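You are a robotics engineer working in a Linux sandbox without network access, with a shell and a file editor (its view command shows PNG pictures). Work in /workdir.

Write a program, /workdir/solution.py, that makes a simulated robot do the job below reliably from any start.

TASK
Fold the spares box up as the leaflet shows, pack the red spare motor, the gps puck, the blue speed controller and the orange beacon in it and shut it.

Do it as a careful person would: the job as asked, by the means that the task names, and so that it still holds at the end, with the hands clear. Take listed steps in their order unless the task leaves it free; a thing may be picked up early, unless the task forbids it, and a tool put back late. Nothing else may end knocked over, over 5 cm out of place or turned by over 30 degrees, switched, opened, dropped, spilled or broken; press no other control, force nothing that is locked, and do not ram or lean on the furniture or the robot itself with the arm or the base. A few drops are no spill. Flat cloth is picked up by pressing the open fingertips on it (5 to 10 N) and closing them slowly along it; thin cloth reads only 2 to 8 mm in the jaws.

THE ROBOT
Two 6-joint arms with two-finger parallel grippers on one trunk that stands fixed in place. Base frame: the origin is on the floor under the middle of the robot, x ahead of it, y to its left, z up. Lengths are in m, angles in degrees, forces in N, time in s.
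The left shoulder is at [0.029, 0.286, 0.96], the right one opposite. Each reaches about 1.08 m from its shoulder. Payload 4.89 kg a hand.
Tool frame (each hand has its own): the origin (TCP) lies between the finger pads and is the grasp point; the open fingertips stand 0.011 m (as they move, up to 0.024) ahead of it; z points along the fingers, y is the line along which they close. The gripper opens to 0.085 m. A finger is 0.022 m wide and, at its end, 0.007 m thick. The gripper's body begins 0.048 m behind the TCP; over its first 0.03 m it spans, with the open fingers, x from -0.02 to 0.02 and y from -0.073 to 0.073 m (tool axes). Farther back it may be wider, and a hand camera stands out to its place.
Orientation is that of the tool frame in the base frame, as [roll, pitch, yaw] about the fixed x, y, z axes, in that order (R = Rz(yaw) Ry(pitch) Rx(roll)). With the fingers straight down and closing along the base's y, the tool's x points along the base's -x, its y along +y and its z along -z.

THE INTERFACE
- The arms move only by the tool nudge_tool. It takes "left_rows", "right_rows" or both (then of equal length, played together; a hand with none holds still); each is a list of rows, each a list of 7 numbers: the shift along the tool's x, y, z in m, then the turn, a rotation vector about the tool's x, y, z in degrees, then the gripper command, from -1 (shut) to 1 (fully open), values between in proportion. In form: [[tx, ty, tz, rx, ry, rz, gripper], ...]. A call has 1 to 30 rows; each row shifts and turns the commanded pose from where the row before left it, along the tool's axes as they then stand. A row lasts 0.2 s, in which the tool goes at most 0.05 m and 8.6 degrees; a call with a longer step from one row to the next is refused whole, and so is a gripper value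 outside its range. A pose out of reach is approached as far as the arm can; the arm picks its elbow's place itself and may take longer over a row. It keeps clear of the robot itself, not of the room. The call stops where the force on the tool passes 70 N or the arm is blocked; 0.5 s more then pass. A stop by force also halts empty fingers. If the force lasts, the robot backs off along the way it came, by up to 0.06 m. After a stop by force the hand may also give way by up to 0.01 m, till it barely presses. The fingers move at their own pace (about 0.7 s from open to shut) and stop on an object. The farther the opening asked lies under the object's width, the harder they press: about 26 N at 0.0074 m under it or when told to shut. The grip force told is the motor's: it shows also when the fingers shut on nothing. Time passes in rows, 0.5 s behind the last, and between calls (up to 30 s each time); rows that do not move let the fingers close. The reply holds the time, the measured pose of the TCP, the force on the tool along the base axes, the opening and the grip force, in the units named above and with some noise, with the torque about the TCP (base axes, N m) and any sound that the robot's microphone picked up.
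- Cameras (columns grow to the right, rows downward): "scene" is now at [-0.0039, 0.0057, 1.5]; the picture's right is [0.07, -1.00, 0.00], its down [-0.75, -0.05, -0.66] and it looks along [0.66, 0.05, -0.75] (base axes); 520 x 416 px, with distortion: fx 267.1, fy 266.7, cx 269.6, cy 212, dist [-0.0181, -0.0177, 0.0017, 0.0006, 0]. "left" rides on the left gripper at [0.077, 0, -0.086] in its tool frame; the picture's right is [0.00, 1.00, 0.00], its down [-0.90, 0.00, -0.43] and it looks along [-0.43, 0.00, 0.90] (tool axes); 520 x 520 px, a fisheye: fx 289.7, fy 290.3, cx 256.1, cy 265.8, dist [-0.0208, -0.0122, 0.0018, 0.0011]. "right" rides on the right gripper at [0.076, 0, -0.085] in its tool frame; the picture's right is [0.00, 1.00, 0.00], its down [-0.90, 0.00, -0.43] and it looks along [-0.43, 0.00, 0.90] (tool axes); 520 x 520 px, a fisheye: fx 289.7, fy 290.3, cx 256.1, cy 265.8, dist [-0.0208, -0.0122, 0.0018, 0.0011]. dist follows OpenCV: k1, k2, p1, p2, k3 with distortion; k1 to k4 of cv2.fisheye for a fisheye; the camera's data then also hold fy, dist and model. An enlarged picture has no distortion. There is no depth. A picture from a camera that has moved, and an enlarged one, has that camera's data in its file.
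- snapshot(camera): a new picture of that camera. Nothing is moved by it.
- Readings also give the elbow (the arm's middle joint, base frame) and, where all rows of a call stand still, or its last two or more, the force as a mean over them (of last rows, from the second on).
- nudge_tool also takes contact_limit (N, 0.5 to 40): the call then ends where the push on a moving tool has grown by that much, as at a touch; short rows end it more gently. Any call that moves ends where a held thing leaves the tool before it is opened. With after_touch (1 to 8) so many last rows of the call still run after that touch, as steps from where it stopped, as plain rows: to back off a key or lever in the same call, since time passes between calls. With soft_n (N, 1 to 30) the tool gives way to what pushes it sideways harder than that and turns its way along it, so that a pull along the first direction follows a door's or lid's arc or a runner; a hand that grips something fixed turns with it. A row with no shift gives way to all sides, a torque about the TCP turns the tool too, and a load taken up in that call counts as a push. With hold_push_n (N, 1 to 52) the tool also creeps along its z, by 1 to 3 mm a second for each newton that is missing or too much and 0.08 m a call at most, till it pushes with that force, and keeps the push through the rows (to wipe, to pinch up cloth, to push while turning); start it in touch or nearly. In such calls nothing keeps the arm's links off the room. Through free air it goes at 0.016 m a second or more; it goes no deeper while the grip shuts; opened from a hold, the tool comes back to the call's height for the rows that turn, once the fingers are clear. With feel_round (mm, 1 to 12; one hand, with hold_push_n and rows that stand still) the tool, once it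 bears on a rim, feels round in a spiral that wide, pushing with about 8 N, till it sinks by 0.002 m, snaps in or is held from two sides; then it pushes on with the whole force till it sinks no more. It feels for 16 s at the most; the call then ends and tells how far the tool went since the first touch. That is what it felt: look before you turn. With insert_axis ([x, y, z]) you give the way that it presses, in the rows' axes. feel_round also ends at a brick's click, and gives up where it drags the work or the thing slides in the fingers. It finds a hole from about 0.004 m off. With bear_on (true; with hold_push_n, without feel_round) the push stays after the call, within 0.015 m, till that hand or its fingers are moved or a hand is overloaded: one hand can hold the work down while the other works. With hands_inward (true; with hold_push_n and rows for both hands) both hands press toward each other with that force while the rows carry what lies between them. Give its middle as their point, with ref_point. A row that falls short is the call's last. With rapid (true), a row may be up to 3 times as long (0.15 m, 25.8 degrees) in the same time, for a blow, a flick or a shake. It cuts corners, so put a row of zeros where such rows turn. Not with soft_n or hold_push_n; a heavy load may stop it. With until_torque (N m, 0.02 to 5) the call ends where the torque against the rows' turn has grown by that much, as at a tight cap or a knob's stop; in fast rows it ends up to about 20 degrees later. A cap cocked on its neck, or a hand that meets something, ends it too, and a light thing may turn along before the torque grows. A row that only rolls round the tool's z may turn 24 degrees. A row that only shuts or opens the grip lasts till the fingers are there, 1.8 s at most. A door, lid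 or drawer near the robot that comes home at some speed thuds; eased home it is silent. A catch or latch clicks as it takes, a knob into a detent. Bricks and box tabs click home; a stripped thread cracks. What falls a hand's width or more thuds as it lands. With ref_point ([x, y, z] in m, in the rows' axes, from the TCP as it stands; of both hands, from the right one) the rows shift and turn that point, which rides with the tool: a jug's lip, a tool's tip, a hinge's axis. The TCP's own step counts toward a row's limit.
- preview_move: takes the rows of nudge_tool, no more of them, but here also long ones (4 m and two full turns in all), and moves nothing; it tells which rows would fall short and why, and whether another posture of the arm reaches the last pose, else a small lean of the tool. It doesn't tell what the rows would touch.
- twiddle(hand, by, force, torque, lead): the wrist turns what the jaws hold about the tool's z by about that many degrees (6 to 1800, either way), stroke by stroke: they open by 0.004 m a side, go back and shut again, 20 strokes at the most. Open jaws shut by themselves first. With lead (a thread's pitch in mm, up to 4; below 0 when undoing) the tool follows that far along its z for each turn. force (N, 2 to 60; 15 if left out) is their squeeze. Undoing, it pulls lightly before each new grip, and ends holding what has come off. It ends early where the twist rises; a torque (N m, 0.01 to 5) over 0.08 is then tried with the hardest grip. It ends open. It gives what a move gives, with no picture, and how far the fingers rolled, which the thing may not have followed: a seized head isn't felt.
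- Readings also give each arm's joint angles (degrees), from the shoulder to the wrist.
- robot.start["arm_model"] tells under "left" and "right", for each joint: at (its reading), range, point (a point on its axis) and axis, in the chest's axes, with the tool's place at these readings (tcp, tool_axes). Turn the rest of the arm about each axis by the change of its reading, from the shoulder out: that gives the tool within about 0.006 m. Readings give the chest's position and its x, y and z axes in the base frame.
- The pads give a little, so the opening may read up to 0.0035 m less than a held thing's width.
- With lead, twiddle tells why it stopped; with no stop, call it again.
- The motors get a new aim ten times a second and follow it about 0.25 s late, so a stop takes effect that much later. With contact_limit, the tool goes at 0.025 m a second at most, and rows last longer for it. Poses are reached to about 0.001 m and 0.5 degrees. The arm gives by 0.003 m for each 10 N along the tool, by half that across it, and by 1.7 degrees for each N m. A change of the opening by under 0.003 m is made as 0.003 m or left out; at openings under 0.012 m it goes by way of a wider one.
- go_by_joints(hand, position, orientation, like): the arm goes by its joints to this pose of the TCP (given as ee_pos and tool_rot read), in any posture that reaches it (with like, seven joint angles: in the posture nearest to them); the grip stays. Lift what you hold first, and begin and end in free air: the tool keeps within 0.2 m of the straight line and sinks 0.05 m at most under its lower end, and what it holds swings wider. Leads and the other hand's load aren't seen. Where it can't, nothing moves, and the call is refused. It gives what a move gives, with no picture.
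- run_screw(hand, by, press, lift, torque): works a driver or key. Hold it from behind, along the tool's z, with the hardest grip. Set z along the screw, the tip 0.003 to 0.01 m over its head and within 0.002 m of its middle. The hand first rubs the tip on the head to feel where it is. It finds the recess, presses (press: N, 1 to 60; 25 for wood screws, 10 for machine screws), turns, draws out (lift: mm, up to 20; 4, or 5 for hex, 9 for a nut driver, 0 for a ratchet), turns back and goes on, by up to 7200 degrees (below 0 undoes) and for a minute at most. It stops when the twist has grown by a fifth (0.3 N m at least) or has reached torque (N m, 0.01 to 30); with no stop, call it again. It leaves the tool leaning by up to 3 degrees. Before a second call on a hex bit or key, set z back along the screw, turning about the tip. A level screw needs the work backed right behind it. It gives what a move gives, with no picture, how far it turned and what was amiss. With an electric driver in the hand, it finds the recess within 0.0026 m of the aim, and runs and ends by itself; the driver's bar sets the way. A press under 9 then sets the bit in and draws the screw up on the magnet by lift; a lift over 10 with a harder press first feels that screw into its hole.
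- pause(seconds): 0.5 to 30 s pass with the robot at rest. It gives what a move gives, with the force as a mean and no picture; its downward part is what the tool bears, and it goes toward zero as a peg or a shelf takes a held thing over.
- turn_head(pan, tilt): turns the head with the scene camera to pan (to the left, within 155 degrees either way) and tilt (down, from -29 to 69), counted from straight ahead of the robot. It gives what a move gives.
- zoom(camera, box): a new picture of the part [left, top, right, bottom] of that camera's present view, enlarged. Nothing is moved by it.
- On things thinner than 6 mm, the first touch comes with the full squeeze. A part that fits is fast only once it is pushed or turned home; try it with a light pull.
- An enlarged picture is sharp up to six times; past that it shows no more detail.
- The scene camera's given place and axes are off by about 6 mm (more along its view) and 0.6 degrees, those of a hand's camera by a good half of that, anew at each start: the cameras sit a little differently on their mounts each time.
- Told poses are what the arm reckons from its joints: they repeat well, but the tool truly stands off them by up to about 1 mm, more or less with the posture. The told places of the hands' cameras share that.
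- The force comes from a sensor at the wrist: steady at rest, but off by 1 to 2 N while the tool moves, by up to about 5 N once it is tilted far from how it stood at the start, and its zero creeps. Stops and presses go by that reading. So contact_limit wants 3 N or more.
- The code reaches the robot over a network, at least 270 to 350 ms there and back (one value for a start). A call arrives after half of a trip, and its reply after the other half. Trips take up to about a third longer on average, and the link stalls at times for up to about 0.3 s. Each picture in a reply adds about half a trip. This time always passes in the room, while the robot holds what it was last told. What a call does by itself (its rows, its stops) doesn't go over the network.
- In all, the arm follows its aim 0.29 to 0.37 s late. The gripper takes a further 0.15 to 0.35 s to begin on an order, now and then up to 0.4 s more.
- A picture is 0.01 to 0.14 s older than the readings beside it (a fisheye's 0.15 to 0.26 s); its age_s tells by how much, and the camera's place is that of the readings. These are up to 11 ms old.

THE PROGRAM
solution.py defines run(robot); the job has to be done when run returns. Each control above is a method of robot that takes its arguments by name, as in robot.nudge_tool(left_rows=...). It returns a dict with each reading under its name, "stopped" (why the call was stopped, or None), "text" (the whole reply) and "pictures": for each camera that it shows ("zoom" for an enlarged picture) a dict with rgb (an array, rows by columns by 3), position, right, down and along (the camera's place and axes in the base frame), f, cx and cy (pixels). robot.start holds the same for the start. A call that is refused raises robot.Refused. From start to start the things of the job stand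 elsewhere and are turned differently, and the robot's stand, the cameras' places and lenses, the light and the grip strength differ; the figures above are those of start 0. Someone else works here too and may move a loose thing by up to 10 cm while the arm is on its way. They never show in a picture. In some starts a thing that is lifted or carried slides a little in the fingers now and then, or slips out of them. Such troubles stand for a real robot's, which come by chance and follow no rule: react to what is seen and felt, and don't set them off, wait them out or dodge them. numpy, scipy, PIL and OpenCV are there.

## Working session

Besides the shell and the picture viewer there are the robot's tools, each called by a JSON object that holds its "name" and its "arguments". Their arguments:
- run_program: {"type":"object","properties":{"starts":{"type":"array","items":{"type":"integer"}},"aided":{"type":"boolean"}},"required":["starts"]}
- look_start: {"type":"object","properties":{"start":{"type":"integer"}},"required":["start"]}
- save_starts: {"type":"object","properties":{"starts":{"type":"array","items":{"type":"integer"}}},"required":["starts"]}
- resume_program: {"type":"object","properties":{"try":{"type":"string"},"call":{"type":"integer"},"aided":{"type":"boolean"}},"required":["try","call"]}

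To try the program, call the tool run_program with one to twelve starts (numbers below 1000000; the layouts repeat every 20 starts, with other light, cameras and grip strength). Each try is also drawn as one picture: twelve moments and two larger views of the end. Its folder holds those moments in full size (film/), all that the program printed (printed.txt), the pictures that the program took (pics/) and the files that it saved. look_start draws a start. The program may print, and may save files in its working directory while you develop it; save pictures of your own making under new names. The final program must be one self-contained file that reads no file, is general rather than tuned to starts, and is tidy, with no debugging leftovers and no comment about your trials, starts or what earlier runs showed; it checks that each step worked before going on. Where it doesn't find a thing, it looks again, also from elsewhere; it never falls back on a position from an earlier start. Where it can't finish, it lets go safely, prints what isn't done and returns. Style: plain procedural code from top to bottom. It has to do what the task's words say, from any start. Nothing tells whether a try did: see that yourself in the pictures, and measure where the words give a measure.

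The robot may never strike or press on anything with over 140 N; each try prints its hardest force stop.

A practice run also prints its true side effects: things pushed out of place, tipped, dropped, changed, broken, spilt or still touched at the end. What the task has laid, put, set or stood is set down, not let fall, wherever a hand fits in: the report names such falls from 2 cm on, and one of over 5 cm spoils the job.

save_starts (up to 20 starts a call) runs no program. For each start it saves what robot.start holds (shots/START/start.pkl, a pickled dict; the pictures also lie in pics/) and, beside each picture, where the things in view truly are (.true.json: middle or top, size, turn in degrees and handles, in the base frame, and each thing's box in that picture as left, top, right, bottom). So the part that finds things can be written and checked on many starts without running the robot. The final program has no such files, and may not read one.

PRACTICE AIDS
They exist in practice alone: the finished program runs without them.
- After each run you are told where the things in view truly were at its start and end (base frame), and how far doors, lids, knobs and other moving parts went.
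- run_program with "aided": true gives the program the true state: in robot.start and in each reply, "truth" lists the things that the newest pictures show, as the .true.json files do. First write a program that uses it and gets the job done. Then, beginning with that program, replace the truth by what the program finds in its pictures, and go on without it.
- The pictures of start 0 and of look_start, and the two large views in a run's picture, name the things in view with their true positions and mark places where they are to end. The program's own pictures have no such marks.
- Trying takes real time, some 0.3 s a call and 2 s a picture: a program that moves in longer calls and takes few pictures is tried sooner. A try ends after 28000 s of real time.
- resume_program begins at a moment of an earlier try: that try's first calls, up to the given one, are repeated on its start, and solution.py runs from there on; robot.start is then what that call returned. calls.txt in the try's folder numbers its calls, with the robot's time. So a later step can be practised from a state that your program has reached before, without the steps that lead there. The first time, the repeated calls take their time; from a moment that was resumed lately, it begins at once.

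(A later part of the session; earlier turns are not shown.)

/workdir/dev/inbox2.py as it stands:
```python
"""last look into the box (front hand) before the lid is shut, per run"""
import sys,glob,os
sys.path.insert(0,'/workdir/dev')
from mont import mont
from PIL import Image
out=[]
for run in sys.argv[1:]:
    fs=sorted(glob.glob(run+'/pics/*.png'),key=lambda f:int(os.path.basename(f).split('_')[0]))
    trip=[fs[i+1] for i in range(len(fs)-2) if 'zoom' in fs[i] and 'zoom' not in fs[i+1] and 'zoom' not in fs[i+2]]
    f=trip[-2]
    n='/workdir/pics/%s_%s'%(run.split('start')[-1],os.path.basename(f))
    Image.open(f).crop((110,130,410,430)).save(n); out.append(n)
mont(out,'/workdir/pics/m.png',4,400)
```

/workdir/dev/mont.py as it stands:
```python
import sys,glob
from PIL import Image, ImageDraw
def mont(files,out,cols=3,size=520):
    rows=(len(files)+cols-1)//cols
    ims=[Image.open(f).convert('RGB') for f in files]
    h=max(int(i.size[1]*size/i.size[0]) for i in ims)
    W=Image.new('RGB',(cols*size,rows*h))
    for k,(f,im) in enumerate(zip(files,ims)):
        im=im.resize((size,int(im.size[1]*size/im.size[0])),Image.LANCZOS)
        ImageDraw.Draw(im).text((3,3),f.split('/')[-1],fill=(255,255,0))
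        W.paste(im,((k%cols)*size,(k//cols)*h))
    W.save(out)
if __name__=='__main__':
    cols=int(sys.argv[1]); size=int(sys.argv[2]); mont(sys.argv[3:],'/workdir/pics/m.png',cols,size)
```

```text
truly, at the start (base frame, m): spares box middle [0.57, 0.116, 0.741], turned 8.0 degrees; red spare motor middle [0.592, -0.108, 0.751], turned -3.0 degrees; spares box inside top [0.569, 0.117, 0.743], turned 8.0 degrees; gps puck middle [0.759, -0.136, 0.749], turned 88.0 degrees; blue speed controller middle [0.745, 0.323, 0.748], turned -34.0 degrees; orange beacon middle [0.756, 0.1, 0.749], turned -1.0 degrees; spares box right lid wing middle [0.647, 0.329, 0.741], turned to 0.0 degrees (shut 90.0, open 0.0); spares box lid middle [0.543, 0.311, 0.741], turned to 0.0 degrees (shut 90.0, open 0.0); spares box lid flap middle [0.53, 0.402, 0.741], turned to 0.0 degrees (shut 90.0, open 0.0); spares box inner wall middle [0.591, -0.039, 0.741], turned to 0.0 degrees (shut 90.0, open 0.0); spares box right back ear middle [0.671, 0.231, 0.741], turned to 0.0 degrees (shut 90.0, open 0.0); spares box back wall middle [0.556, 0.216, 0.741], turned to 0.0 degrees (shut 90.0, open 0.0); spares box wall top middle [0.587, -0.012, 0.741], turned to -0.0 degrees (shut 90.0, open 0.0); spares box left lid wing middle [0.438, 0.3, 0.741], turned to 0.0 degrees (shut 90.0, open 0.0); spares box front wall middle [0.583, 0.015, 0.741], turned to -0.0 degrees (shut 90.0, open 0.0); spares box left front ear middle [0.468, -0.002, 0.741], turned to -0.0 degrees (shut 90.0, open 0.0)
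truly, at the end (base frame, m): spares box wall top middle [0.531, -0.142, 0.791], turned to 87.4 degrees (shut 90.0, open 0.0); spares box front wall middle [0.531, -0.145, 0.766], turned to 89.4 degrees (shut 90.0, open 0.0); spares box inner wall middle [0.531, -0.138, 0.767], turned to 91.7 degrees (shut 90.0, open 0.0); spares box lid flap middle [0.531, -0.134, 0.769], turned to 86.7 degrees (shut 90.0, open 0.0); spares box left side middle [0.439, -0.068, 0.766], turned to 89.6 degrees (shut 90.0, open 0.0); spares box left lid wing middle [0.447, -0.064, 0.771], turned to 99.4 degrees (shut 90.0, open 0.0); spares box lid middle [0.531, -0.061, 0.79], turned to 93.0 degrees (shut 90.0, open 0.0); orange push-on propeller middle [0.557, 0.725, 0.761], turned 0.0 degrees; green push-on propeller middle [0.607, 0.725, 0.761], turned 0.0 degrees; spares box right side middle [0.623, -0.069, 0.766], turned to 89.3 degrees (shut 90.0, open 0.0)
truly, parts that move: spares box right lid wing turns from 90 (shut) to 0 (open) degrees: 0 at the start, 0 to 169.3 on the way, 100.1 at the end; spares box lid turns from 90 (shut) to 0 (open) degrees: 0 at the start, -0.1 to 93 on the way, 93 at the end; spares box lid flap turns from 90 (shut) to 0 (open) degrees: 0 at the start, 0 to 99.2 on the way, 86.7 at the end; spares box inner wall turns from 90 (shut) to 0 (open) degrees: 0 at the start, 0 to 108.8 on the way, 91.7 at the end; spares box right back ear turns from 90 (shut) to 0 (open) degrees: 0 at the start, -22.4 to 149.1 on the way, 89.4 at the end; spares box back wall turns from 90 (shut) to 0 (open) degrees: 0 at the start, -0.5 to 90.5 on the way, 87.5 at the end; spares box wall top turns from 90 (shut) to 0 (open) degrees: -0 at the start, -0 to 98.6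 on the way, 87.4 at the end; spares box left lid wing turns from 90 (shut) to 0 (open) degrees: 0 at the start, 0 to 168 on the way, 99.4 at the end
end t 851.9

start 609: the program ran to its end; ended at 893 s after 403 calls; force stops 0; side effects: none; picture: runs/081_start609/film.png
truly, at the start (base frame, m): spares box middle [0.491, -0.018, 0.741], turned -43.0 degrees; red spare motor middle [0.483, -0.307, 0.751], turned -82.0 degrees; spares box inside top [0.492, -0.017, 0.743], turned -43.0 degrees; gps puck middle [0.632, -0.209, 0.749], turned 79.0 degrees; blue speed controller middle [0.404, 0.239, 0.748], turned 14.0 degrees; orange beacon middle [0.576, 0.293, 0.749], turned 73.0 degrees; spares box right front ear middle [0.507, -0.172, 0.741], turned to -0.0 degrees (shut 90.0, open 0.0); spares box right side middle [0.576, -0.097, 0.741], turned to 0.0 degrees (shut 90.0, open 0.0); spares box right back ear middle [0.645, -0.023, 0.741], turned to 0.0 degrees (shut 90.0, open 0.0); spares box lid middle [0.625, 0.127, 0.741], turned to 0.0 degrees (shut 90.0, open 0.0); spares box left lid wing middle [0.55, 0.201, 0.741], turned to 0.0 degrees (shut 90.0, open 0.0); spares box lid flap middle [0.687, 0.194, 0.741], turned to 0.0 degrees (shut 90.0, open 0.0); spares box front wall middle [0.422, -0.092, 0.741], turned to -0.0 degrees (shut 90.0, open 0.0); spares box wall top middle [0.403, -0.113, 0.741], turned to -0.0 degrees (shut 90.0, open 0.0); box leaflet middle [0.844, -0.089, 0.873], turned -97.0 degrees; spares box inner wall middle [0.385, -0.133, 0.741], turned to 0.0 degrees (shut 90.0, open 0.0)
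truly, at the end (base frame, m): spares box middle [0.51, -0.027, 0.741], turned -1.0 degrees; orange push-on propeller middle [0.507, 0.675, 0.761], turned 0.0 degrees; spares box wall top middle [0.508, -0.1, 0.791], turned to 87.3 degrees (shut 90.0, open 0.0); green push-on propeller middle [0.557, 0.675, 0.761], turned 0.0 degrees; spares box front wall middle [0.508, -0.103, 0.766], turned to 89.4 degrees (shut 90.0, open 0.0); spares box inner wall middle [0.508, -0.096, 0.767], turned to 91.8 degrees (shut 90.0, open 0.0); spares box lid flap middle [0.508, -0.092, 0.769], turned to 86.6 degrees (shut 90.0, open 0.0); green push-on propeller middle [0.607, 0.675, 0.761], turned 0.0 degrees; orange push-on propeller middle [0.657, 0.675, 0.761], turned 0.0 degrees; spares box left back ear middle [0.448, 0.049, 0.766], turned to 89.4 degrees (shut 90.0, open 0.0); propeller board middle [0.647, 0.675, 0.754], turned -90.0 degrees; spares box back wall middle [0.512, 0.051, 0.766], turned to 87.5 degrees (shut 90.0, open 0.0); gps mast middle [0.777, 0.617, 0.79], turned 90.0 degrees; spares box lid middle [0.51, -0.019, 0.79], turned to 93.1 degrees (shut 90.0, open 0.0); spares box left side middle [0.418, -0.024, 0.766], turned to 89.4 degrees (shut 90.0, open 0.0); spares box left lid wing middle [0.426, -0.02, 0.771], turned to 99.9 degrees (shut 90.0, open 0.0)
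truly, parts that move: spares box right front ear turns from 90 (shut) to 0 (open) degrees: -0 at the start, -27 to 147.8 on the way, 89.6 at the end; spares box right side turns from 90 (shut) to 0 (open) degrees: 0 at the start, 0 to 145.9 on the way, 89.6 at the end; spares box right back ear turns from 90 (shut) to 0 (open) degrees: 0 at the start, -26.9 to 149.8 on the way, 89.4 at the end; spares box lid turns from 90 (shut) to 0 (open) degrees: 0 at the start, -0.1 to 93.1 on the way, 93.1 at the end; spares box left lid wing turns from 90 (shut) to 0 (open) degrees: 0 at the start, 0 to 169.1 on the way, 99.9 at the end; spares box lid flap turns from 90 (shut) to 0 (open) degrees: 0 at the start, 0 to 98.5 on the way, 86.6 at the end; spares box front wall turns from 90 (shut) to 0 (open) degrees: -0 at the start, -0.2 to 90.6 on the way, 89.4 at the end; spares box wall top turns from 90 (shut) to 0 (open) degrees: -0 at the start, -0 to 98.6 on the way, 87.3 at the end
end t 892.8

start 610: the program ran to its end; ended at 882 s after 390 calls; force stops 0; side effects: none; picture: runs/081_start610/film.png
truly, at the start (base frame, m): spares box middle [0.6, 0.118, 0.741], turned -166.0 degrees; red spare motor middle [0.47, -0.177, 0.751], turned 29.0 degrees; spares box inside top [0.6, 0.117, 0.743], turned -166.0 degrees; gps puck middle [0.548, -0.283, 0.749], turned 141.0 degrees; blue speed controller middle [0.792, 0.065, 0.748], turned 31.0 degrees; orange beacon middle [0.722, 0.331, 0.749], turned -89.0 degrees; spares box inner wall middle [0.562, 0.27, 0.741], turned to 0.0 degrees (shut 90.0, open 0.0); spares box wall top middle [0.568, 0.244, 0.741], turned to -0.0 degrees (shut 90.0, open 0.0); spares box left front ear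 middle [0.687, 0.246, 0.741], turned to -0.0 degrees (shut 90.0, open 0.0); spares box front wall middle [0.575, 0.216, 0.741], turned to -0.0 degrees (shut 90.0, open 0.0); spares box right lid wing middle [0.546, -0.102, 0.741], turned to 0.0 degrees (shut 90.0, open 0.0); spares box lid flap middle [0.67, -0.162, 0.741], turned to 0.0 degrees (shut 90.0, open 0.0); spares box right front ear middle [0.462, 0.189, 0.741], turned to -0.0 degrees (shut 90.0, open 0.0); spares box left side middle [0.712, 0.146, 0.741], turned to 0.0 degrees (shut 90.0, open 0.0); spares box lid middle [0.647, -0.073, 0.741], turned to 0.0 degrees (shut 90.0, open 0.0); spares box right back ear middle [0.512, -0.008, 0.741], turned to 0.0 degrees (shut 90.0, open 0.0)
truly, at the end (base frame, m): spares box middle [0.576, 0.091, 0.741], turned 180.0 degrees; spares box inside top [0.576, 0.089, 0.743], turned 180.0 degrees; spares box wall top middle [0.576, 0.164, 0.791], turned to 86.1 degrees (shut 90.0, open 0.0); spares box front wall middle [0.576, 0.168, 0.766], turned to 89.4 degrees (shut 90.0, open 0.0); spares box inner wall middle [0.576, 0.16, 0.767], turned to 93.0 degrees (shut 90.0, open 0.0); spares box lid flap middle [0.576, 0.156, 0.769], turned to 86.6 degrees (shut 90.0, open 0.0); spares box right side middle [0.484, 0.091, 0.766], turned to 89.3 degrees (shut 90.0, open 0.0); spares box right lid wing middle [0.492, 0.087, 0.771], turned to 100.0 degrees (shut 90.0, open 0.0); orange push-on propeller middle [0.607, 0.675, 0.761], turned 0.0 degrees; spares box lid middle [0.576, 0.084, 0.79], turned to 93.1 degrees (shut 90.0, open 0.0); green push-on propeller middle [0.657, 0.675, 0.761], turned 0.0 degrees; spares box left side middle [0.668, 0.091, 0.766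], turned to 89.3 degrees (shut 90.0, open 0.0)
truly, parts that move: spares box inner wall turns from 90 (shut) to 0 (open) degrees: 0 at the start, 0 to 108.4 on the way, 93 at the end; spares box wall top turns from 90 (shut) to 0 (open) degrees: -0 at the start, -0 to 98.5 on the way, 86.1 at the end; spares box left front ear turns from 90 (shut) to 0 (open) degrees: -0 at the start, -26.3 to 150 on the way, 89.6 at the end; spares box front wall turns from 90 (shut) to 0 (open) degrees: -0 at the start, -0.2 to 90.7 on the way, 89.4 at the end; spares box right lid wing turns from 90 (shut) to 0 (open) degrees: 0 at the start, 0 to 169.3 on the way, 100 at the end; spares box lid flap turns from 90 (shut) to 0 (open) degrees: 0 at the start, 0 to 97.1 on the way, 86.6 at the end; spares box right front ear turns from 90 (shut) to 0 (open) degrees: -0 at the start, -27.4 to 150.5 on the way, 89.6 at the end; spares box left side turns from 90 (shut) to 0 (open) degrees: 0 at the start, 0 to 145.6 on the way, 89.3 at the end
[296] While packing: stopped in row 6 (right hand): the held thing left the tool.
end t 882.3

start 613: the program ran to its end; ended at 933 s after 418 calls; force stops 0; side effects: none; picture: runs/081_start613/film.png
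truly, at the start (base frame, m): spares box middle [0.471, -0.061, 0.741], turned 152.0 degrees; red spare motor middle [0.615, -0.274, 0.751], turned 179.0 degrees; spares box inside top [0.47, -0.062, 0.743], turned 152.0 degrees; gps puck middle [0.662, -0.348, 0.749], turned -4.0 degrees; blue speed controller middle [0.458, 0.191, 0.748], turned -98.0 degrees; orange beacon middle [0.543, 0.186, 0.749], turned 132.0 degrees; spares box left back ear middle [0.527, -0.204, 0.741], turned to 0.0 degrees (shut 90.0, open 0.0); spares box left lid wing middle [0.471, -0.287, 0.741], turned to 0.0 degrees (shut 90.0, open 0.0); spares box left side middle [0.574, -0.115, 0.741], turned to 0.0 degrees (shut 90.0, open 0.0); spares box inner wall middle [0.544, 0.078, 0.741], turned to -0.0 degrees (shut 90.0, open 0.0); spares box wall top middle [0.531, 0.053, 0.741], turned to -0.0 degrees (shut 90.0, open 0.0); spares box lid middle [0.379, -0.236, 0.741], turned to -0.0 degrees (shut 90.0, open 0.0); spares box back wall middle [0.424, -0.151, 0.741], turned to -0.0 degrees (shut 90.0, open 0.0); spares box right front ear middle [0.416, 0.084, 0.741], turned to -0.0 degrees (shut 90.0, open 0.0); spares box front wall middle [0.518, 0.029, 0.741], turned to -0.0 degrees (shut 90.0, open 0.0); spares box lid flap middle [0.337, -0.317, 0.741], turned to 0.0 degrees (shut 90.0, open 0.0)
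truly, at the end (base frame, m): spares box middle [0.512, 0.032, 0.741], turned 179.0 degrees; orange push-on propeller middle [0.507, 0.575, 0.761], turned 0.0 degrees; green push-on propeller middle [0.557, 0.575, 0.761], turned 0.0 degrees; green push-on propeller middle [0.607, 0.575, 0.761], turned 0.0 degrees; orange push-on propeller middle [0.657, 0.575, 0.761], turned 0.0 degrees; spares box wall top middle [0.514, 0.105, 0.791], turned to 87.3 degrees (shut 90.0, open 0.0); propeller board middle [0.647, 0.575, 0.754], turned -90.0 degrees; gold thumb nut middle [0.712, 0.515, 0.759], turned 90.0 degrees; spares box front wall middle [0.514, 0.109, 0.766], turned to 89.4 degrees (shut 90.0, open 0.0); spares box inner wall middle [0.514, 0.102, 0.767], turned to 91.8 degrees (shut 90.0, open 0.0); spares box lid flap middle [0.514, 0.097, 0.769], turned to 86.6 degrees (shut 90.0, open 0.0); gps mast middle [0.777, 0.517, 0.79], turned 90.0 degrees; gold thumb nut middle [0.712, 0.573, 0.759], turned 90.0 degrees; spares box back wall middle [0.511, -0.046, 0.766], turned to 87.5 degrees (shut 90.0, open 0.0); spares box lid middle [0.512, 0.025, 0.79], turned to 93.1 degrees (shut 90.0, open 0.0); spares box right side middle [0.42, 0.034, 0.766], turned to 89.3 degrees (shut 90.0, open 0.0)
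truly, parts that move: spares box left back ear turns from 90 (shut) to 0 (open) degrees: 0 at the start, -28 to 147.7 on the way, 89.4 at the end; spares box left lid wing turns from 90 (shut) to 0 (open) degrees: 0 at the start, 0 to 170.5 on the way, 100.7 at the end; spares box left side turns from 90 (shut) to 0 (open) degrees: 0 at the start, 0 to 146.8 on the way, 89.4 at the end; spares box inner wall turns from 90 (shut) to 0 (open) degrees: -0 at the start, -0 to 108.8 on the way, 91.8 at the end; spares box wall top turns from 90 (shut) to 0 (open) degrees: -0 at the start, -0 to 98.6 on the way, 87.3 at the end; spares box lid turns from 90 (shut) to 0 (open) degrees: -0 at the start, -0.1 to 93.1 on the way, 93.1 at the end; spares box back wall turns from 90 (shut) to 0 (open) degrees: -0 at the start, -0.7 to 90.5 on the way, 87.5 at the end; spares box right front ear turns from 90 (shut) to 0 (open) degrees: -0 at the start, -24.3 to 150 on the way, 89.6 at the end
[49] While making room: the grip missed the orange beacon.
end t 932.9

start 614: the program ran to its end; ended at 837 s after 379 calls; force stops 0; side effects: none; picture: runs/081_start614/film.png
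truly, at the start (base frame, m): spares box middle [0.47, 0.108, 0.741], turned -164.0 degrees; red spare motor middle [0.415, -0.203, 0.751], turned -156.0 degrees; spares box inside top [0.47, 0.106, 0.743], turned -164.0 degrees; gps puck middle [0.704, -0.019, 0.749], turned -48.0 degrees; blue speed controller middle [0.432, 0.338, 0.748], turned -117.0 degrees; orange beacon middle [0.587, 0.343, 0.749], turned 146.0 degrees; spares box lid middle [0.523, -0.082, 0.741], turned to 0.0 degrees (shut 90.0, open 0.0); spares box left lid wing middle [0.626, -0.057, 0.741], turned to 0.0 degrees (shut 90.0, open 0.0); spares box lid flap middle [0.548, -0.17, 0.741], turned to 0.0 degrees (shut 90.0, open 0.0); spares box back wall middle [0.497, 0.01, 0.741], turned to -0.0 degrees (shut 90.0, open 0.0); spares box right lid wing middle [0.422, -0.114, 0.741], turned to 0.0 degrees (shut 90.0, open 0.0); spares box left back ear middle [0.609, 0.042, 0.741], turned to 0.0 degrees (shut 90.0, open 0.0); gps mast middle [0.777, 0.667, 0.79], turned 90.0 degrees; spares box right back ear middle [0.385, -0.021, 0.741], turned to 0.0 degrees (shut 90.0, open 0.0); gold thumb nut middle [0.712, 0.665, 0.759], turned 90.0 degrees; green push-on propeller middle [0.557, 0.725, 0.761], turned 0.0 degrees
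truly, at the end (base frame, m): spares box middle [0.508, 0.068, 0.741], turned -179.0 degrees; spares box wall top middle [0.508, 0.141, 0.791], turned to 87.3 degrees (shut 90.0, open 0.0); spares box front wall middle [0.508, 0.144, 0.766], turned to 89.4 degrees (shut 90.0, open 0.0); spares box inner wall middle [0.508, 0.137, 0.767], turned to 91.9 degrees (shut 90.0, open 0.0); spares box lid flap middle [0.508, 0.133, 0.769], turned to 86.5 degrees (shut 90.0, open 0.0); spares box lid middle [0.509, 0.06, 0.79], turned to 93.1 degrees (shut 90.0, open 0.0); orange push-on propeller middle [0.507, 0.725, 0.761], turned 0.0 degrees; spares box right lid wing middle [0.425, 0.062, 0.771], turned to 100.0 degrees (shut 90.0, open 0.0); spares box right side middle [0.417, 0.066, 0.766], turned to 89.4 degrees (shut 90.0, open 0.0); green push-on propeller middle [0.557, 0.725, 0.761], turned 0.0 degrees; green push-on propeller middle [0.607, 0.725, 0.761], turned 0.0 degrees; spares box left side middle [0.6, 0.069, 0.766], turned to 89.4 degrees (shut 90.0, open 0.0)
truly, parts that move: spares box lid turns from 90 (shut) to 0 (open) degrees: 0 at the start, -0.1 to 93.1 on the way, 93.1 at the end; spares box left lid wing turns from 90 (shut) to 0 (open) degrees: 0 at the start, 0 to 169.9 on the way, 100.4 at the end; spares box lid flap turns from 90 (shut) to 0 (open) degrees: 0 at the start, 0 to 98.3 on the way, 86.5 at the end; spares box back wall turns from 90 (shut) to 0 (open) degrees: -0 at the start, -0.6 to 90.5 on the way, 87.5 at the end; spares box right lid wing turns from 90 (shut) to 0 (open) degrees: 0 at the start, 0 to 169.2 on the way, 100 at the end; spares box left back ear turns from 90 (shut) to 0 (open) degrees: 0 at the start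, -25.4 to 147.1 on the way, 89.4 at the end; spares box right back ear turns from 90 (shut) to 0 (open) degrees: 0 at the start, -27.9 to 151.4 on the way, 89.4 at the end; spares box inner wall turns from 90 (shut) to 0 (open) degrees: -0 at the start, -0 to 109 on the way, 91.9 at the end
[25] While making room: stopped in row 5 (right hand): the held thing left the tool.
end t 837.3

start 618: the program ran to its end; ended at 925 s after 417 calls; force stops 0; side effects: none; picture: runs/081_start618/film.png
truly, at the start (base frame, m): spares box middle [0.47, -0.013, 0.741], turned 156.0 degrees; red spare motor middle [0.388, -0.366, 0.751], turned -54.0 degrees; spares box inside top [0.469, -0.014, 0.743], turned 156.0 degrees; gps puck middle [0.576, -0.315, 0.749], turned 17.0 degrees; blue speed controller middle [0.61, 0.181, 0.748], turned 76.0 degrees; orange beacon middle [0.388, 0.194, 0.749], turned -146.0 degrees; spares box inner wall middle [0.533, 0.131, 0.741], turned to -0.0 degrees (shut 90.0, open 0.0); box leaflet middle [0.832, -0.084, 0.873], turned -77.0 degrees; spares box wall top middle [0.522, 0.106, 0.741], turned to -0.0 degrees (shut 90.0, open 0.0); spares box left front ear middle [0.617, 0.034, 0.741], turned to -0.0 degrees (shut 90.0, open 0.0); spares box front wall middle [0.511, 0.08, 0.741], turned to -0.0 degrees (shut 90.0, open 0.0); spares box left lid wing middle [0.485, -0.239, 0.741], turned to 0.0 degrees (shut 90.0, open 0.0); spares box left back ear middle [0.535, -0.152, 0.741], turned to 0.0 degrees (shut 90.0, open 0.0); spares box right front ear middle [0.405, 0.128, 0.741], turned to -0.0 degrees (shut 90.0, open 0.0); gps mast middle [0.777, 0.517, 0.79], turned 90.0 degrees; spares box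 left side middle [0.576, -0.06, 0.741], turned to 0.0 degrees (shut 90.0, open 0.0)
truly, at the end (base frame, m): spares box middle [0.511, 0.039, 0.741], turned 180.0 degrees; orange push-on propeller middle [0.507, 0.575, 0.761], turned 0.0 degrees; green push-on propeller middle [0.557, 0.575, 0.761], turned 0.0 degrees; green push-on propeller middle [0.607, 0.575, 0.761], turned 0.0 degrees; spares box wall top middle [0.512, 0.112, 0.791], turned to 87.9 degrees (shut 90.0, open 0.0); orange push-on propeller middle [0.657, 0.575, 0.761], turned 0.0 degrees; propeller board middle [0.647, 0.575, 0.754], turned -90.0 degrees; gold thumb nut middle [0.712, 0.515, 0.759], turned 90.0 degrees; spares box front wall middle [0.512, 0.116, 0.766], turned to 89.4 degrees (shut 90.0, open 0.0); spares box inner wall middle [0.512, 0.109, 0.767], turned to 91.2 degrees (shut 90.0, open 0.0); spares box lid flap middle [0.512, 0.104, 0.769], turned to 86.6 degrees (shut 90.0, open 0.0); gps mast middle [0.777, 0.517, 0.79], turned 90.0 degrees; gold thumb nut middle [0.712, 0.573, 0.759], turned 90.0 degrees; spares box lid middle [0.511, 0.032, 0.79], turned to 93.1 degrees (shut 90.0, open 0.0); spares box right side middle [0.42, 0.039, 0.766], turned to 89.3 degrees (shut 90.0, open 0.0); spares box right lid wing middle [0.428, 0.035, 0.771], turned to 100.7 degrees (shut 90.0, open 0.0)
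truly, parts that move: spares box inner wall turns from 90 (shut) to 0 (open) degrees: -0 at the start, -0 to 108.8 on the way, 91.2 at the end; spares box wall top turns from 90 (shut) to 0 (open) degrees: -0 at the start, -0 to 98.5 on the way, 87.9 at the end; spares box left front ear turns from 90 (shut) to 0 (open) degrees: -0 at the start, -28.1 to 148.8 on the way, 89.6 at the end; spares box front wall turns from 90 (shut) to 0 (open) degrees: -0 at the start, -0.2 to 90.6 on the way, 89.4 at the end; spares box left lid wing turns from 90 (shut) to 0 (open) degrees: 0 at the start, 0 to 170.9 on the way, 101 at the end; spares box left back ear turns from 90 (shut) to 0 (open) degrees: 0 at the start, -28 to 149.8 on the way, 89.4 at the end; spares box right front ear turns from 90 (shut) to 0 (open) degrees: -0 at the start, -27.9 to 150.5 on the way, 89.6 at the end; spares box left side turns from 90 (shut) to 0 (open) degrees: 0 at the start, 0 to 146.8 on the way, 89.3 at the end
end t 924.5
```

```bash
cd /workdir; for r in runs/081_start*; do echo "$r slides $(grep -c 'slide_box:1005' $r/log.txt) early $(grep 'slide_box:1005' $r/log.txt | grep -c True) holds: $(grep 'hold_down:57[6]<fold_flap' $r/log.txt | sed -E 's/.*F [^,]*,[^,]*,([0-9.]+) w([0-9]+).*/\1N,w\2/' | tr '\n' ' ') pushes $(grep -c push_until $r/log.txt) thud $(grep -c -i thud $r/log.txt)"; done; python3 dev/inbox2.py runs/081_start*
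```

```text
runs/081_start430 slides 2 early 0 holds: 38.5N,w86 39.3N,w86 37.5N,w86 39.8N,w86 38.9N,w86  pushes 13 thud 1
runs/081_start530 slides 2 early 0 holds: 38.7N,w86 39.9N,w86 38.8N,w86 39.5N,w86 39.5N,w86  pushes 14 thud 0
runs/081_start600 slides 3 early 0 holds: 39.9N,w86 39.0N,w86 37.9N,w86 40.0N,w86 39.5N,w86  pushes 13 thud 0
runs/081_start601 slides 3 early 0 holds: 38.9N,w86 38.3N,w86 37.9N,w86 39.5N,w86 39.6N,w86  pushes 16 thud 0
runs/081_start603 slides 2 early 0 holds: 39.3N,w86 39.1N,w86 38.5N,w86 39.6N,w86 39.4N,w86  pushes 15 thud 0
runs/081_start606 slides 7 early 0 holds: 39.4N,w86 39.5N,w86 38.8N,w86 39.9N,w86 40.1N,w86  pushes 15 thud 0
runs/081_start608 slides 3 early 0 holds: 39.3N,w86 39.8N,w86 38.3N,w86 40.0N,w86 39.8N,w86  pushes 15 thud 0
runs/081_start609 slides 5 early 0 holds: 39.5N,w86 40.0N,w86 38.9N,w86 39.7N,w86 40.4N,w86  pushes 15 thud 0
runs/081_start610 slides 2 early 0 holds: 39.3N,w86 39.7N,w86 39.2N,w86 39.7N,w86 39.5N,w86  pushes 14 thud 0
runs/081_start613 slides 4 early 0 holds: 39.6N,w86 39.1N,w86 38.7N,w86 40.6N,w86 39.7N,w86  pushes 15 thud 0
runs/081_start614 slides 3 early 0 holds: 39.7N,w86 40.1N,w86 39.0N,w86 40.1N,w86 39.7N,w86  pushes 12 thud 0
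runs/081_start618 slides 5 early 0 holds: 39.4N,w86 39.6N,w86 39.0N,w86 40.4N,w86 40.0N,w86  pushes 15 thud 0
```

View /workdir/pics/m.png

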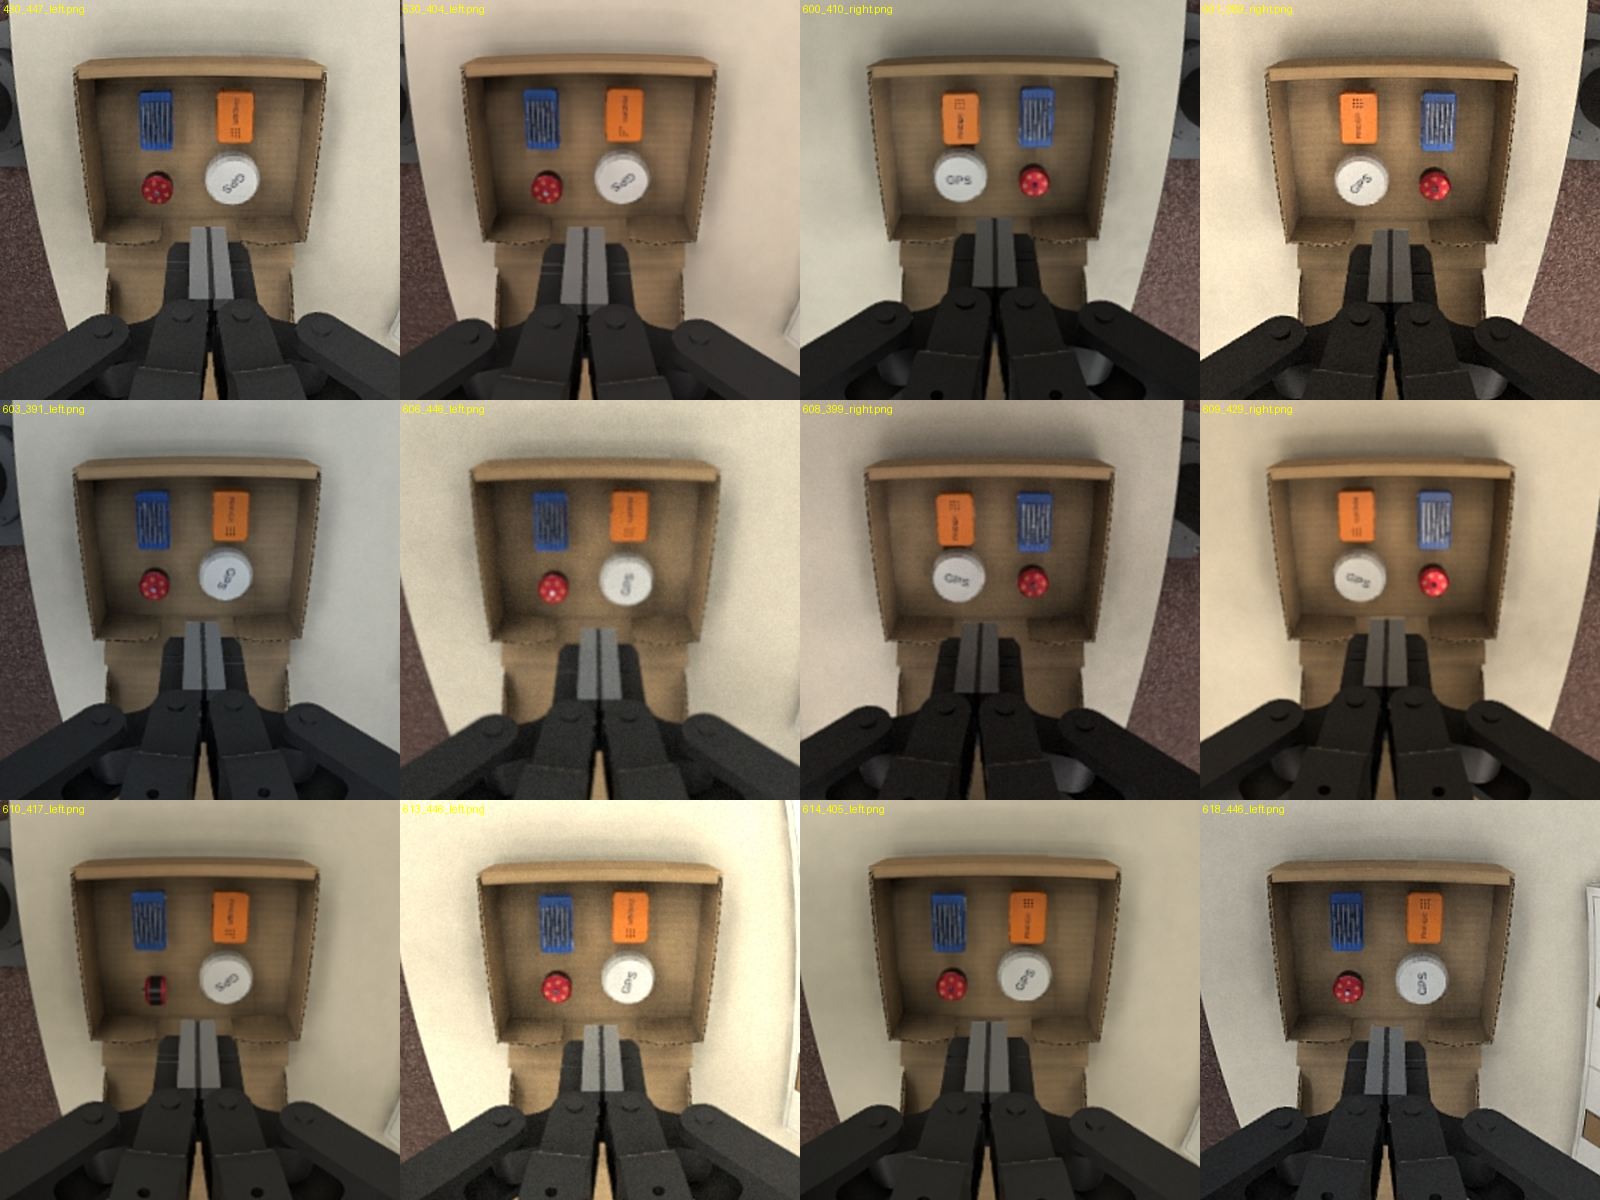

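```bash
cd /workdir; cp final.py solution.py; cp final.py dev/final_v6.py; cmp final.py solution.py && echo same; python3 -m pyflakes solution.py; grep -nE "open\(|truth|pickle|_log|start [0-9]|trial" solution.py; grep -n "#" solution.py | grep -v -- "-----" | cut -c1-170
```

```text
same
13:SHOULDERS = {'left': (60, 420), 'right': (60, -420)}    # where each arm's upright first axis stands
14:LOW_REACH, HIGH_REACH = 885, 845                        # from there, at the table and well above it
16:EASY_CAMERA = {'left': 165, 'right': -165}              # a hand camera's azimuth with the wrist near mid-range
85:# A thing holds its shape and all that is known of its place: x, y, z, yaw and its panels' angles.
94:THINNEST_HOLD = 2       # a motor that slides down in the fingers may stay caught by its shaft
129:# How each camera sits off its told place: a shift and a rotation vector.
216:            # Glare makes orange as pale as card, but brighter than card.
380:# A pose is (place of the TCP, rotation of the tool, opening). AIM holds each hand's commanded pose.
497:        # Open fingers that spring back from a press look to the robot as if they had lost something.
602:ROLE = {}       # which hand works at the box's 'front' and which at its 'rear'
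646:    # The print on the lid would pass for edges.
731:    # The arms' own errors differ with their posture, so the last word goes to the views used from here on.
740:# A zone is (thing, X from, X to, Y from, Y to, height): a block that is fixed in the thing's frame.
875:        # Not every spare follows the fingertips, so each third time the fingers feel their way down to it.
999:        # The fingers slip on the card, most of all in turning it, so they go farther than it has to.
1037:LIFTS = []      # the panels whose edge a finger has set out to lift, once for each time
1070:        # An edge that is still flat after a lift has slid off the finger, which then pushes harder.
1112:        # A press on the ear stands its side up straight; a raised ear would block the front wall's top.
1158:        # The card gives slowly; where the squeeze alone falls short, the arm draws the inner wall along.
1267:    # The hand leans well back from the lid, whose edge would otherwise catch in the fingers' links.
python3.13: No module named pyflakes
```

{"name": "run_program", "arguments": {"starts": [700,701,702,703,704,705,706,707,708,709,710,711]}}

```text
start 700: the program ran to its end; ended at 880 s after 387 calls; force stops 0; side effects: none; picture: runs/082_start700/film.png
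truly, at the start (base frame, m): spares box middle [0.698, -0.055, 0.741], turned 5.0 degrees; red spare motor middle [0.729, -0.283, 0.751], turned 52.0 degrees; spares box inside top [0.698, -0.053, 0.743], turned 5.0 degrees; gps puck middle [0.532, -0.303, 0.749], turned 104.0 degrees; blue speed controller middle [0.825, 0.25, 0.748], turned 11.0 degrees; orange beacon middle [0.528, 0.295, 0.749], turned 56.0 degrees; spares box lid flap middle [0.675, 0.233, 0.741], turned to 0.0 degrees (shut 90.0, open 0.0); spares box lid middle [0.683, 0.142, 0.741], turned to 0.0 degrees (shut 90.0, open 0.0); spares box right lid wing middle [0.788, 0.153, 0.741], turned to 0.0 degrees (shut 90.0, open 0.0); spares box left lid wing middle [0.577, 0.136, 0.741], turned to 0.0 degrees (shut 90.0, open 0.0); spares box left front ear middle [0.591, -0.166, 0.741], turned to -0.0 degrees (shut 90.0, open 0.0); spares box back wall middle [0.69, 0.046, 0.741], turned to -0.0 degrees (shut 90.0, open 0.0); spares box right back ear middle [0.806, 0.055, 0.741], turned to 0.0 degrees (shut 90.0, open 0.0); spares box inner wall middle [0.711, -0.211, 0.741], turned to 0.0 degrees (shut 90.0, open 0.0); spares box wall top middle [0.709, -0.184, 0.741], turned to -0.0 degrees (shut 90.0, open 0.0); spares box left back ear middle [0.575, 0.036, 0.741], turned to 0.0 degrees (shut 90.0, open 0.0)
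truly, at the end (base frame, m): spares box wall top middle [0.584, -0.137, 0.791], turned to 85.8 degrees (shut 90.0, open 0.0); spares box front wall middle [0.584, -0.14, 0.766], turned to 89.4 degrees (shut 90.0, open 0.0); spares box inner wall middle [0.584, -0.133, 0.767], turned to 93.4 degrees (shut 90.0, open 0.0); spares box lid flap middle [0.584, -0.129, 0.769], turned to 86.5 degrees (shut 90.0, open 0.0); orange push-on propeller middle [0.607, 0.675, 0.761], turned 0.0 degrees; spares box left side middle [0.491, -0.064, 0.766], turned to 89.3 degrees (shut 90.0, open 0.0); spares box left lid wing middle [0.499, -0.06, 0.771], turned to 100.0 degrees (shut 90.0, open 0.0); green push-on propeller middle [0.657, 0.675, 0.761], turned 0.0 degrees; spares box lid middle [0.583, -0.057, 0.79], turned to 93.2 degrees (shut 90.0, open 0.0)
truly, parts that move: spares box lid flap turns from 90 (shut) to 0 (open) degrees: 0 at the start, 0 to 95.6 on the way, 86.5 at the end; spares box lid turns from 90 (shut) to 0 (open) degrees: 0 at the start, -0.1 to 93.2 on the way, 93.2 at the end; spares box right lid wing turns from 90 (shut) to 0 (open) degrees: 0 at the start, 0 to 170.4 on the way, 100.6 at the end; spares box left lid wing turns from 90 (shut) to 0 (open) degrees: 0 at the start, 0 to 169.3 on the way, 100 at the end; spares box left front ear turns from 90 (shut) to 0 (open) degrees: -0 at the start, -22.6 to 150.4 on the way, 89.6 at the end; spares box back wall turns from 90 (shut) to 0 (open) degrees: -0 at the start, -0.6 to 90.5 on the way, 87.5 at the end; spares box right back ear turns from 90 (shut) to 0 (open) degrees: 0 at the start, -26.8 to 148.6 on the way, 89.4 at the end; spares box inner wall turns from 90 (shut) to 0 (open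) degrees: 0 at the start, 0 to 108.8 on the way, 93.4 at the end

start 701: the program ran to its end; ended at 861 s after 382 calls; force stops 0; side effects: none; picture: runs/082_start701/film.png
truly, at the start (base frame, m): spares box middle [0.585, 0.008, 0.741], turned 31.0 degrees; red spare motor middle [0.59, -0.287, 0.751], turned -37.0 degrees; spares box inside top [0.584, 0.01, 0.743], turned 31.0 degrees; gps puck middle [0.797, -0.193, 0.749], turned 148.0 degrees; blue speed controller middle [0.829, 0.245, 0.748], turned -18.0 degrees; orange beacon middle [0.745, 0.293, 0.749], turned -22.0 degrees; spares box right lid wing middle [0.574, 0.235, 0.741], turned to 0.0 degrees (shut 90.0, open 0.0); spares box lid middle [0.485, 0.178, 0.741], turned to -0.0 degrees (shut 90.0, open 0.0); spares box right back ear middle [0.633, 0.154, 0.741], turned to 0.0 degrees (shut 90.0, open 0.0); spares box back wall middle [0.533, 0.096, 0.741], turned to -0.0 degrees (shut 90.0, open 0.0); spares box lid flap middle [0.438, 0.257, 0.741], turned to 0.0 degrees (shut 90.0, open 0.0); spares box right side middle [0.685, 0.067, 0.741], turned to 0.0 degrees (shut 90.0, open 0.0); spares box left lid wing middle [0.392, 0.127, 0.741], turned to 0.0 degrees (shut 90.0, open 0.0); spares box inner wall middle [0.664, -0.126, 0.741], turned to -0.0 degrees (shut 90.0, open 0.0); spares box left front ear middle [0.537, -0.139, 0.741], turned to -0.0 degrees (shut 90.0, open 0.0); spares box wall top middle [0.65, -0.103, 0.741], turned to -0.0 degrees (shut 90.0, open 0.0)
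truly, at the end (base frame, m): spares box wall top middle [0.581, -0.13, 0.791], turned to 87.4 degrees (shut 90.0, open 0.0); spares box front wall middle [0.581, -0.133, 0.766], turned to 89.4 degrees (shut 90.0, open 0.0); spares box inner wall middle [0.581, -0.126, 0.767], turned to 91.7 degrees (shut 90.0, open 0.0); spares box lid flap middle [0.58, -0.122, 0.768], turned to 86.2 degrees (shut 90.0, open 0.0); orange push-on propeller middle [0.607, 0.675, 0.761], turned 0.0 degrees; spares box left side middle [0.488, -0.057, 0.766], turned to 89.4 degrees (shut 90.0, open 0.0); spares box left lid wing middle [0.496, -0.053, 0.771], turned to 99.5 degrees (shut 90.0, open 0.0); green push-on propeller middle [0.657, 0.675, 0.761], turned 0.0 degrees; spares box lid middle [0.58, -0.05, 0.789], turned to 93.4 degrees (shut 90.0, open 0.0)
truly, parts that move: spares box right lid wing turns from 90 (shut) to 0 (open) degrees: 0 at the start, 0 to 167.9 on the way, 99.3 at the end; spares box lid turns from 90 (shut) to 0 (open) degrees: -0 at the start, -0.1 to 93.4 on the way, 93.4 at the end; spares box right back ear turns from 90 (shut) to 0 (open) degrees: 0 at the start, -24.3 to 149.3 on the way, 89.4 at the end; spares box back wall turns from 90 (shut) to 0 (open) degrees: -0 at the start, -0.4 to 90.5 on the way, 87.5 at the end; spares box lid flap turns from 90 (shut) to 0 (open) degrees: 0 at the start, 0 to 96.2 on the way, 86.2 at the end; spares box right side turns from 90 (shut) to 0 (open) degrees: 0 at the start, 0 to 144.9 on the way, 89.4 at the end; spares box left lid wing turns from 90 (shut) to 0 (open) degrees: 0 at the start, 0 to 168.1 on the way, 99.5 at the end; spares box inner wall turns from 90 (shut) to 0 (open) degrees: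 -0 at the start, -0 to 108.7 on the way, 91.7 at the end
While packing: the grip missed the orange beacon.

start 702: the program ran to its end; ended at 809 s after 345 calls; force stops 0; side effects: none; picture: runs/082_start702/film.png
truly, at the start (base frame, m): spares box middle [0.529, 0.071, 0.741], turned -176.0 degrees; red spare motor middle [0.662, -0.229, 0.751], turned 39.0 degrees; spares box inside top [0.529, 0.069, 0.743], turned -176.0 degrees; gps puck middle [0.754, -0.094, 0.749], turned -155.0 degrees; blue speed controller middle [0.755, 0.121, 0.748], turned 7.0 degrees; orange beacon middle [0.639, 0.31, 0.749], turned -103.0 degrees; spares box left front ear middle [0.638, 0.18, 0.741], turned to -0.0 degrees (shut 90.0, open 0.0); spares box lid flap middle [0.548, -0.217, 0.741], turned to 0.0 degrees (shut 90.0, open 0.0); spares box lid middle [0.542, -0.126, 0.741], turned to 0.0 degrees (shut 90.0, open 0.0); spares box right lid wing middle [0.436, -0.136, 0.741], turned to 0.0 degrees (shut 90.0, open 0.0); spares box inner wall middle [0.519, 0.227, 0.741], turned to 0.0 degrees (shut 90.0, open 0.0); spares box left lid wing middle [0.647, -0.122, 0.741], turned to 0.0 degrees (shut 90.0, open 0.0); spares box wall top middle [0.521, 0.2, 0.741], turned to -0.0 degrees (shut 90.0, open 0.0); spares box back wall middle [0.536, -0.03, 0.741], turned to -0.0 degrees (shut 90.0, open 0.0); spares box front wall middle [0.523, 0.172, 0.741], turned to -0.0 degrees (shut 90.0, open 0.0); spares box left side middle [0.645, 0.078, 0.741], turned to 0.0 degrees (shut 90.0, open 0.0)
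truly, at the end (base frame, m): spares box middle [0.527, 0.065, 0.741], turned 179.0 degrees; spares box wall top middle [0.528, 0.138, 0.791], turned to 88.0 degrees (shut 90.0, open 0.0); spares box front wall middle [0.528, 0.142, 0.766], turned to 89.4 degrees (shut 90.0, open 0.0); spares box inner wall middle [0.528, 0.134, 0.767], turned to 91.2 degrees (shut 90.0, open 0.0); spares box lid flap middle [0.528, 0.13, 0.769], turned to 86.7 degrees (shut 90.0, open 0.0); spares box right side middle [0.435, 0.066, 0.766], turned to 89.4 degrees (shut 90.0, open 0.0); spares box right lid wing middle [0.443, 0.062, 0.771], turned to 99.5 degrees (shut 90.0, open 0.0); spares box lid middle [0.527, 0.058, 0.79], turned to 93.0 degrees (shut 90.0, open 0.0); orange push-on propeller middle [0.557, 0.725, 0.761], turned 0.0 degrees; green push-on propeller middle [0.607, 0.725, 0.761], turned 0.0 degrees; spares box left lid wing middle [0.611, 0.059, 0.771], turned to 100.9 degrees (shut 90.0, open 0.0); spares box left side middle [0.619, 0.063, 0.766], turned to 89.5 degrees (shut 90.0, open 0.0)
truly, parts that move: spares box left front ear turns from 90 (shut) to 0 (open) degrees: -0 at the start, -27.9 to 150.2 on the way, 89.6 at the end; spares box lid flap turns from 90 (shut) to 0 (open) degrees: 0 at the start, 0 to 97 on the way, 86.7 at the end; spares box lid turns from 90 (shut) to 0 (open) degrees: 0 at the start, -0.1 to 93 on the way, 93 at the end; spares box right lid wing turns from 90 (shut) to 0 (open) degrees: 0 at the start, 0 to 168.3 on the way, 99.5 at the end; spares box inner wall turns from 90 (shut) to 0 (open) degrees: 0 at the start, 0 to 109.4 on the way, 91.2 at the end; spares box left lid wing turns from 90 (shut) to 0 (open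) degrees: 0 at the start, 0 to 170.8 on the way, 100.9 at the end; spares box wall top turns from 90 (shut) to 0 (open) degrees: -0 at the start, -0 to 98.6 on the way, 88 at the end; spares box back wall turns from 90 (shut) to 0 (open) degrees: -0 at the start, -0.7 to 90.5 on the way, 87.5 at the end

start 703: the program ran to its end; ended at 820 s after 368 calls; force stops 0; side effects: none; picture: runs/082_start703/film.png
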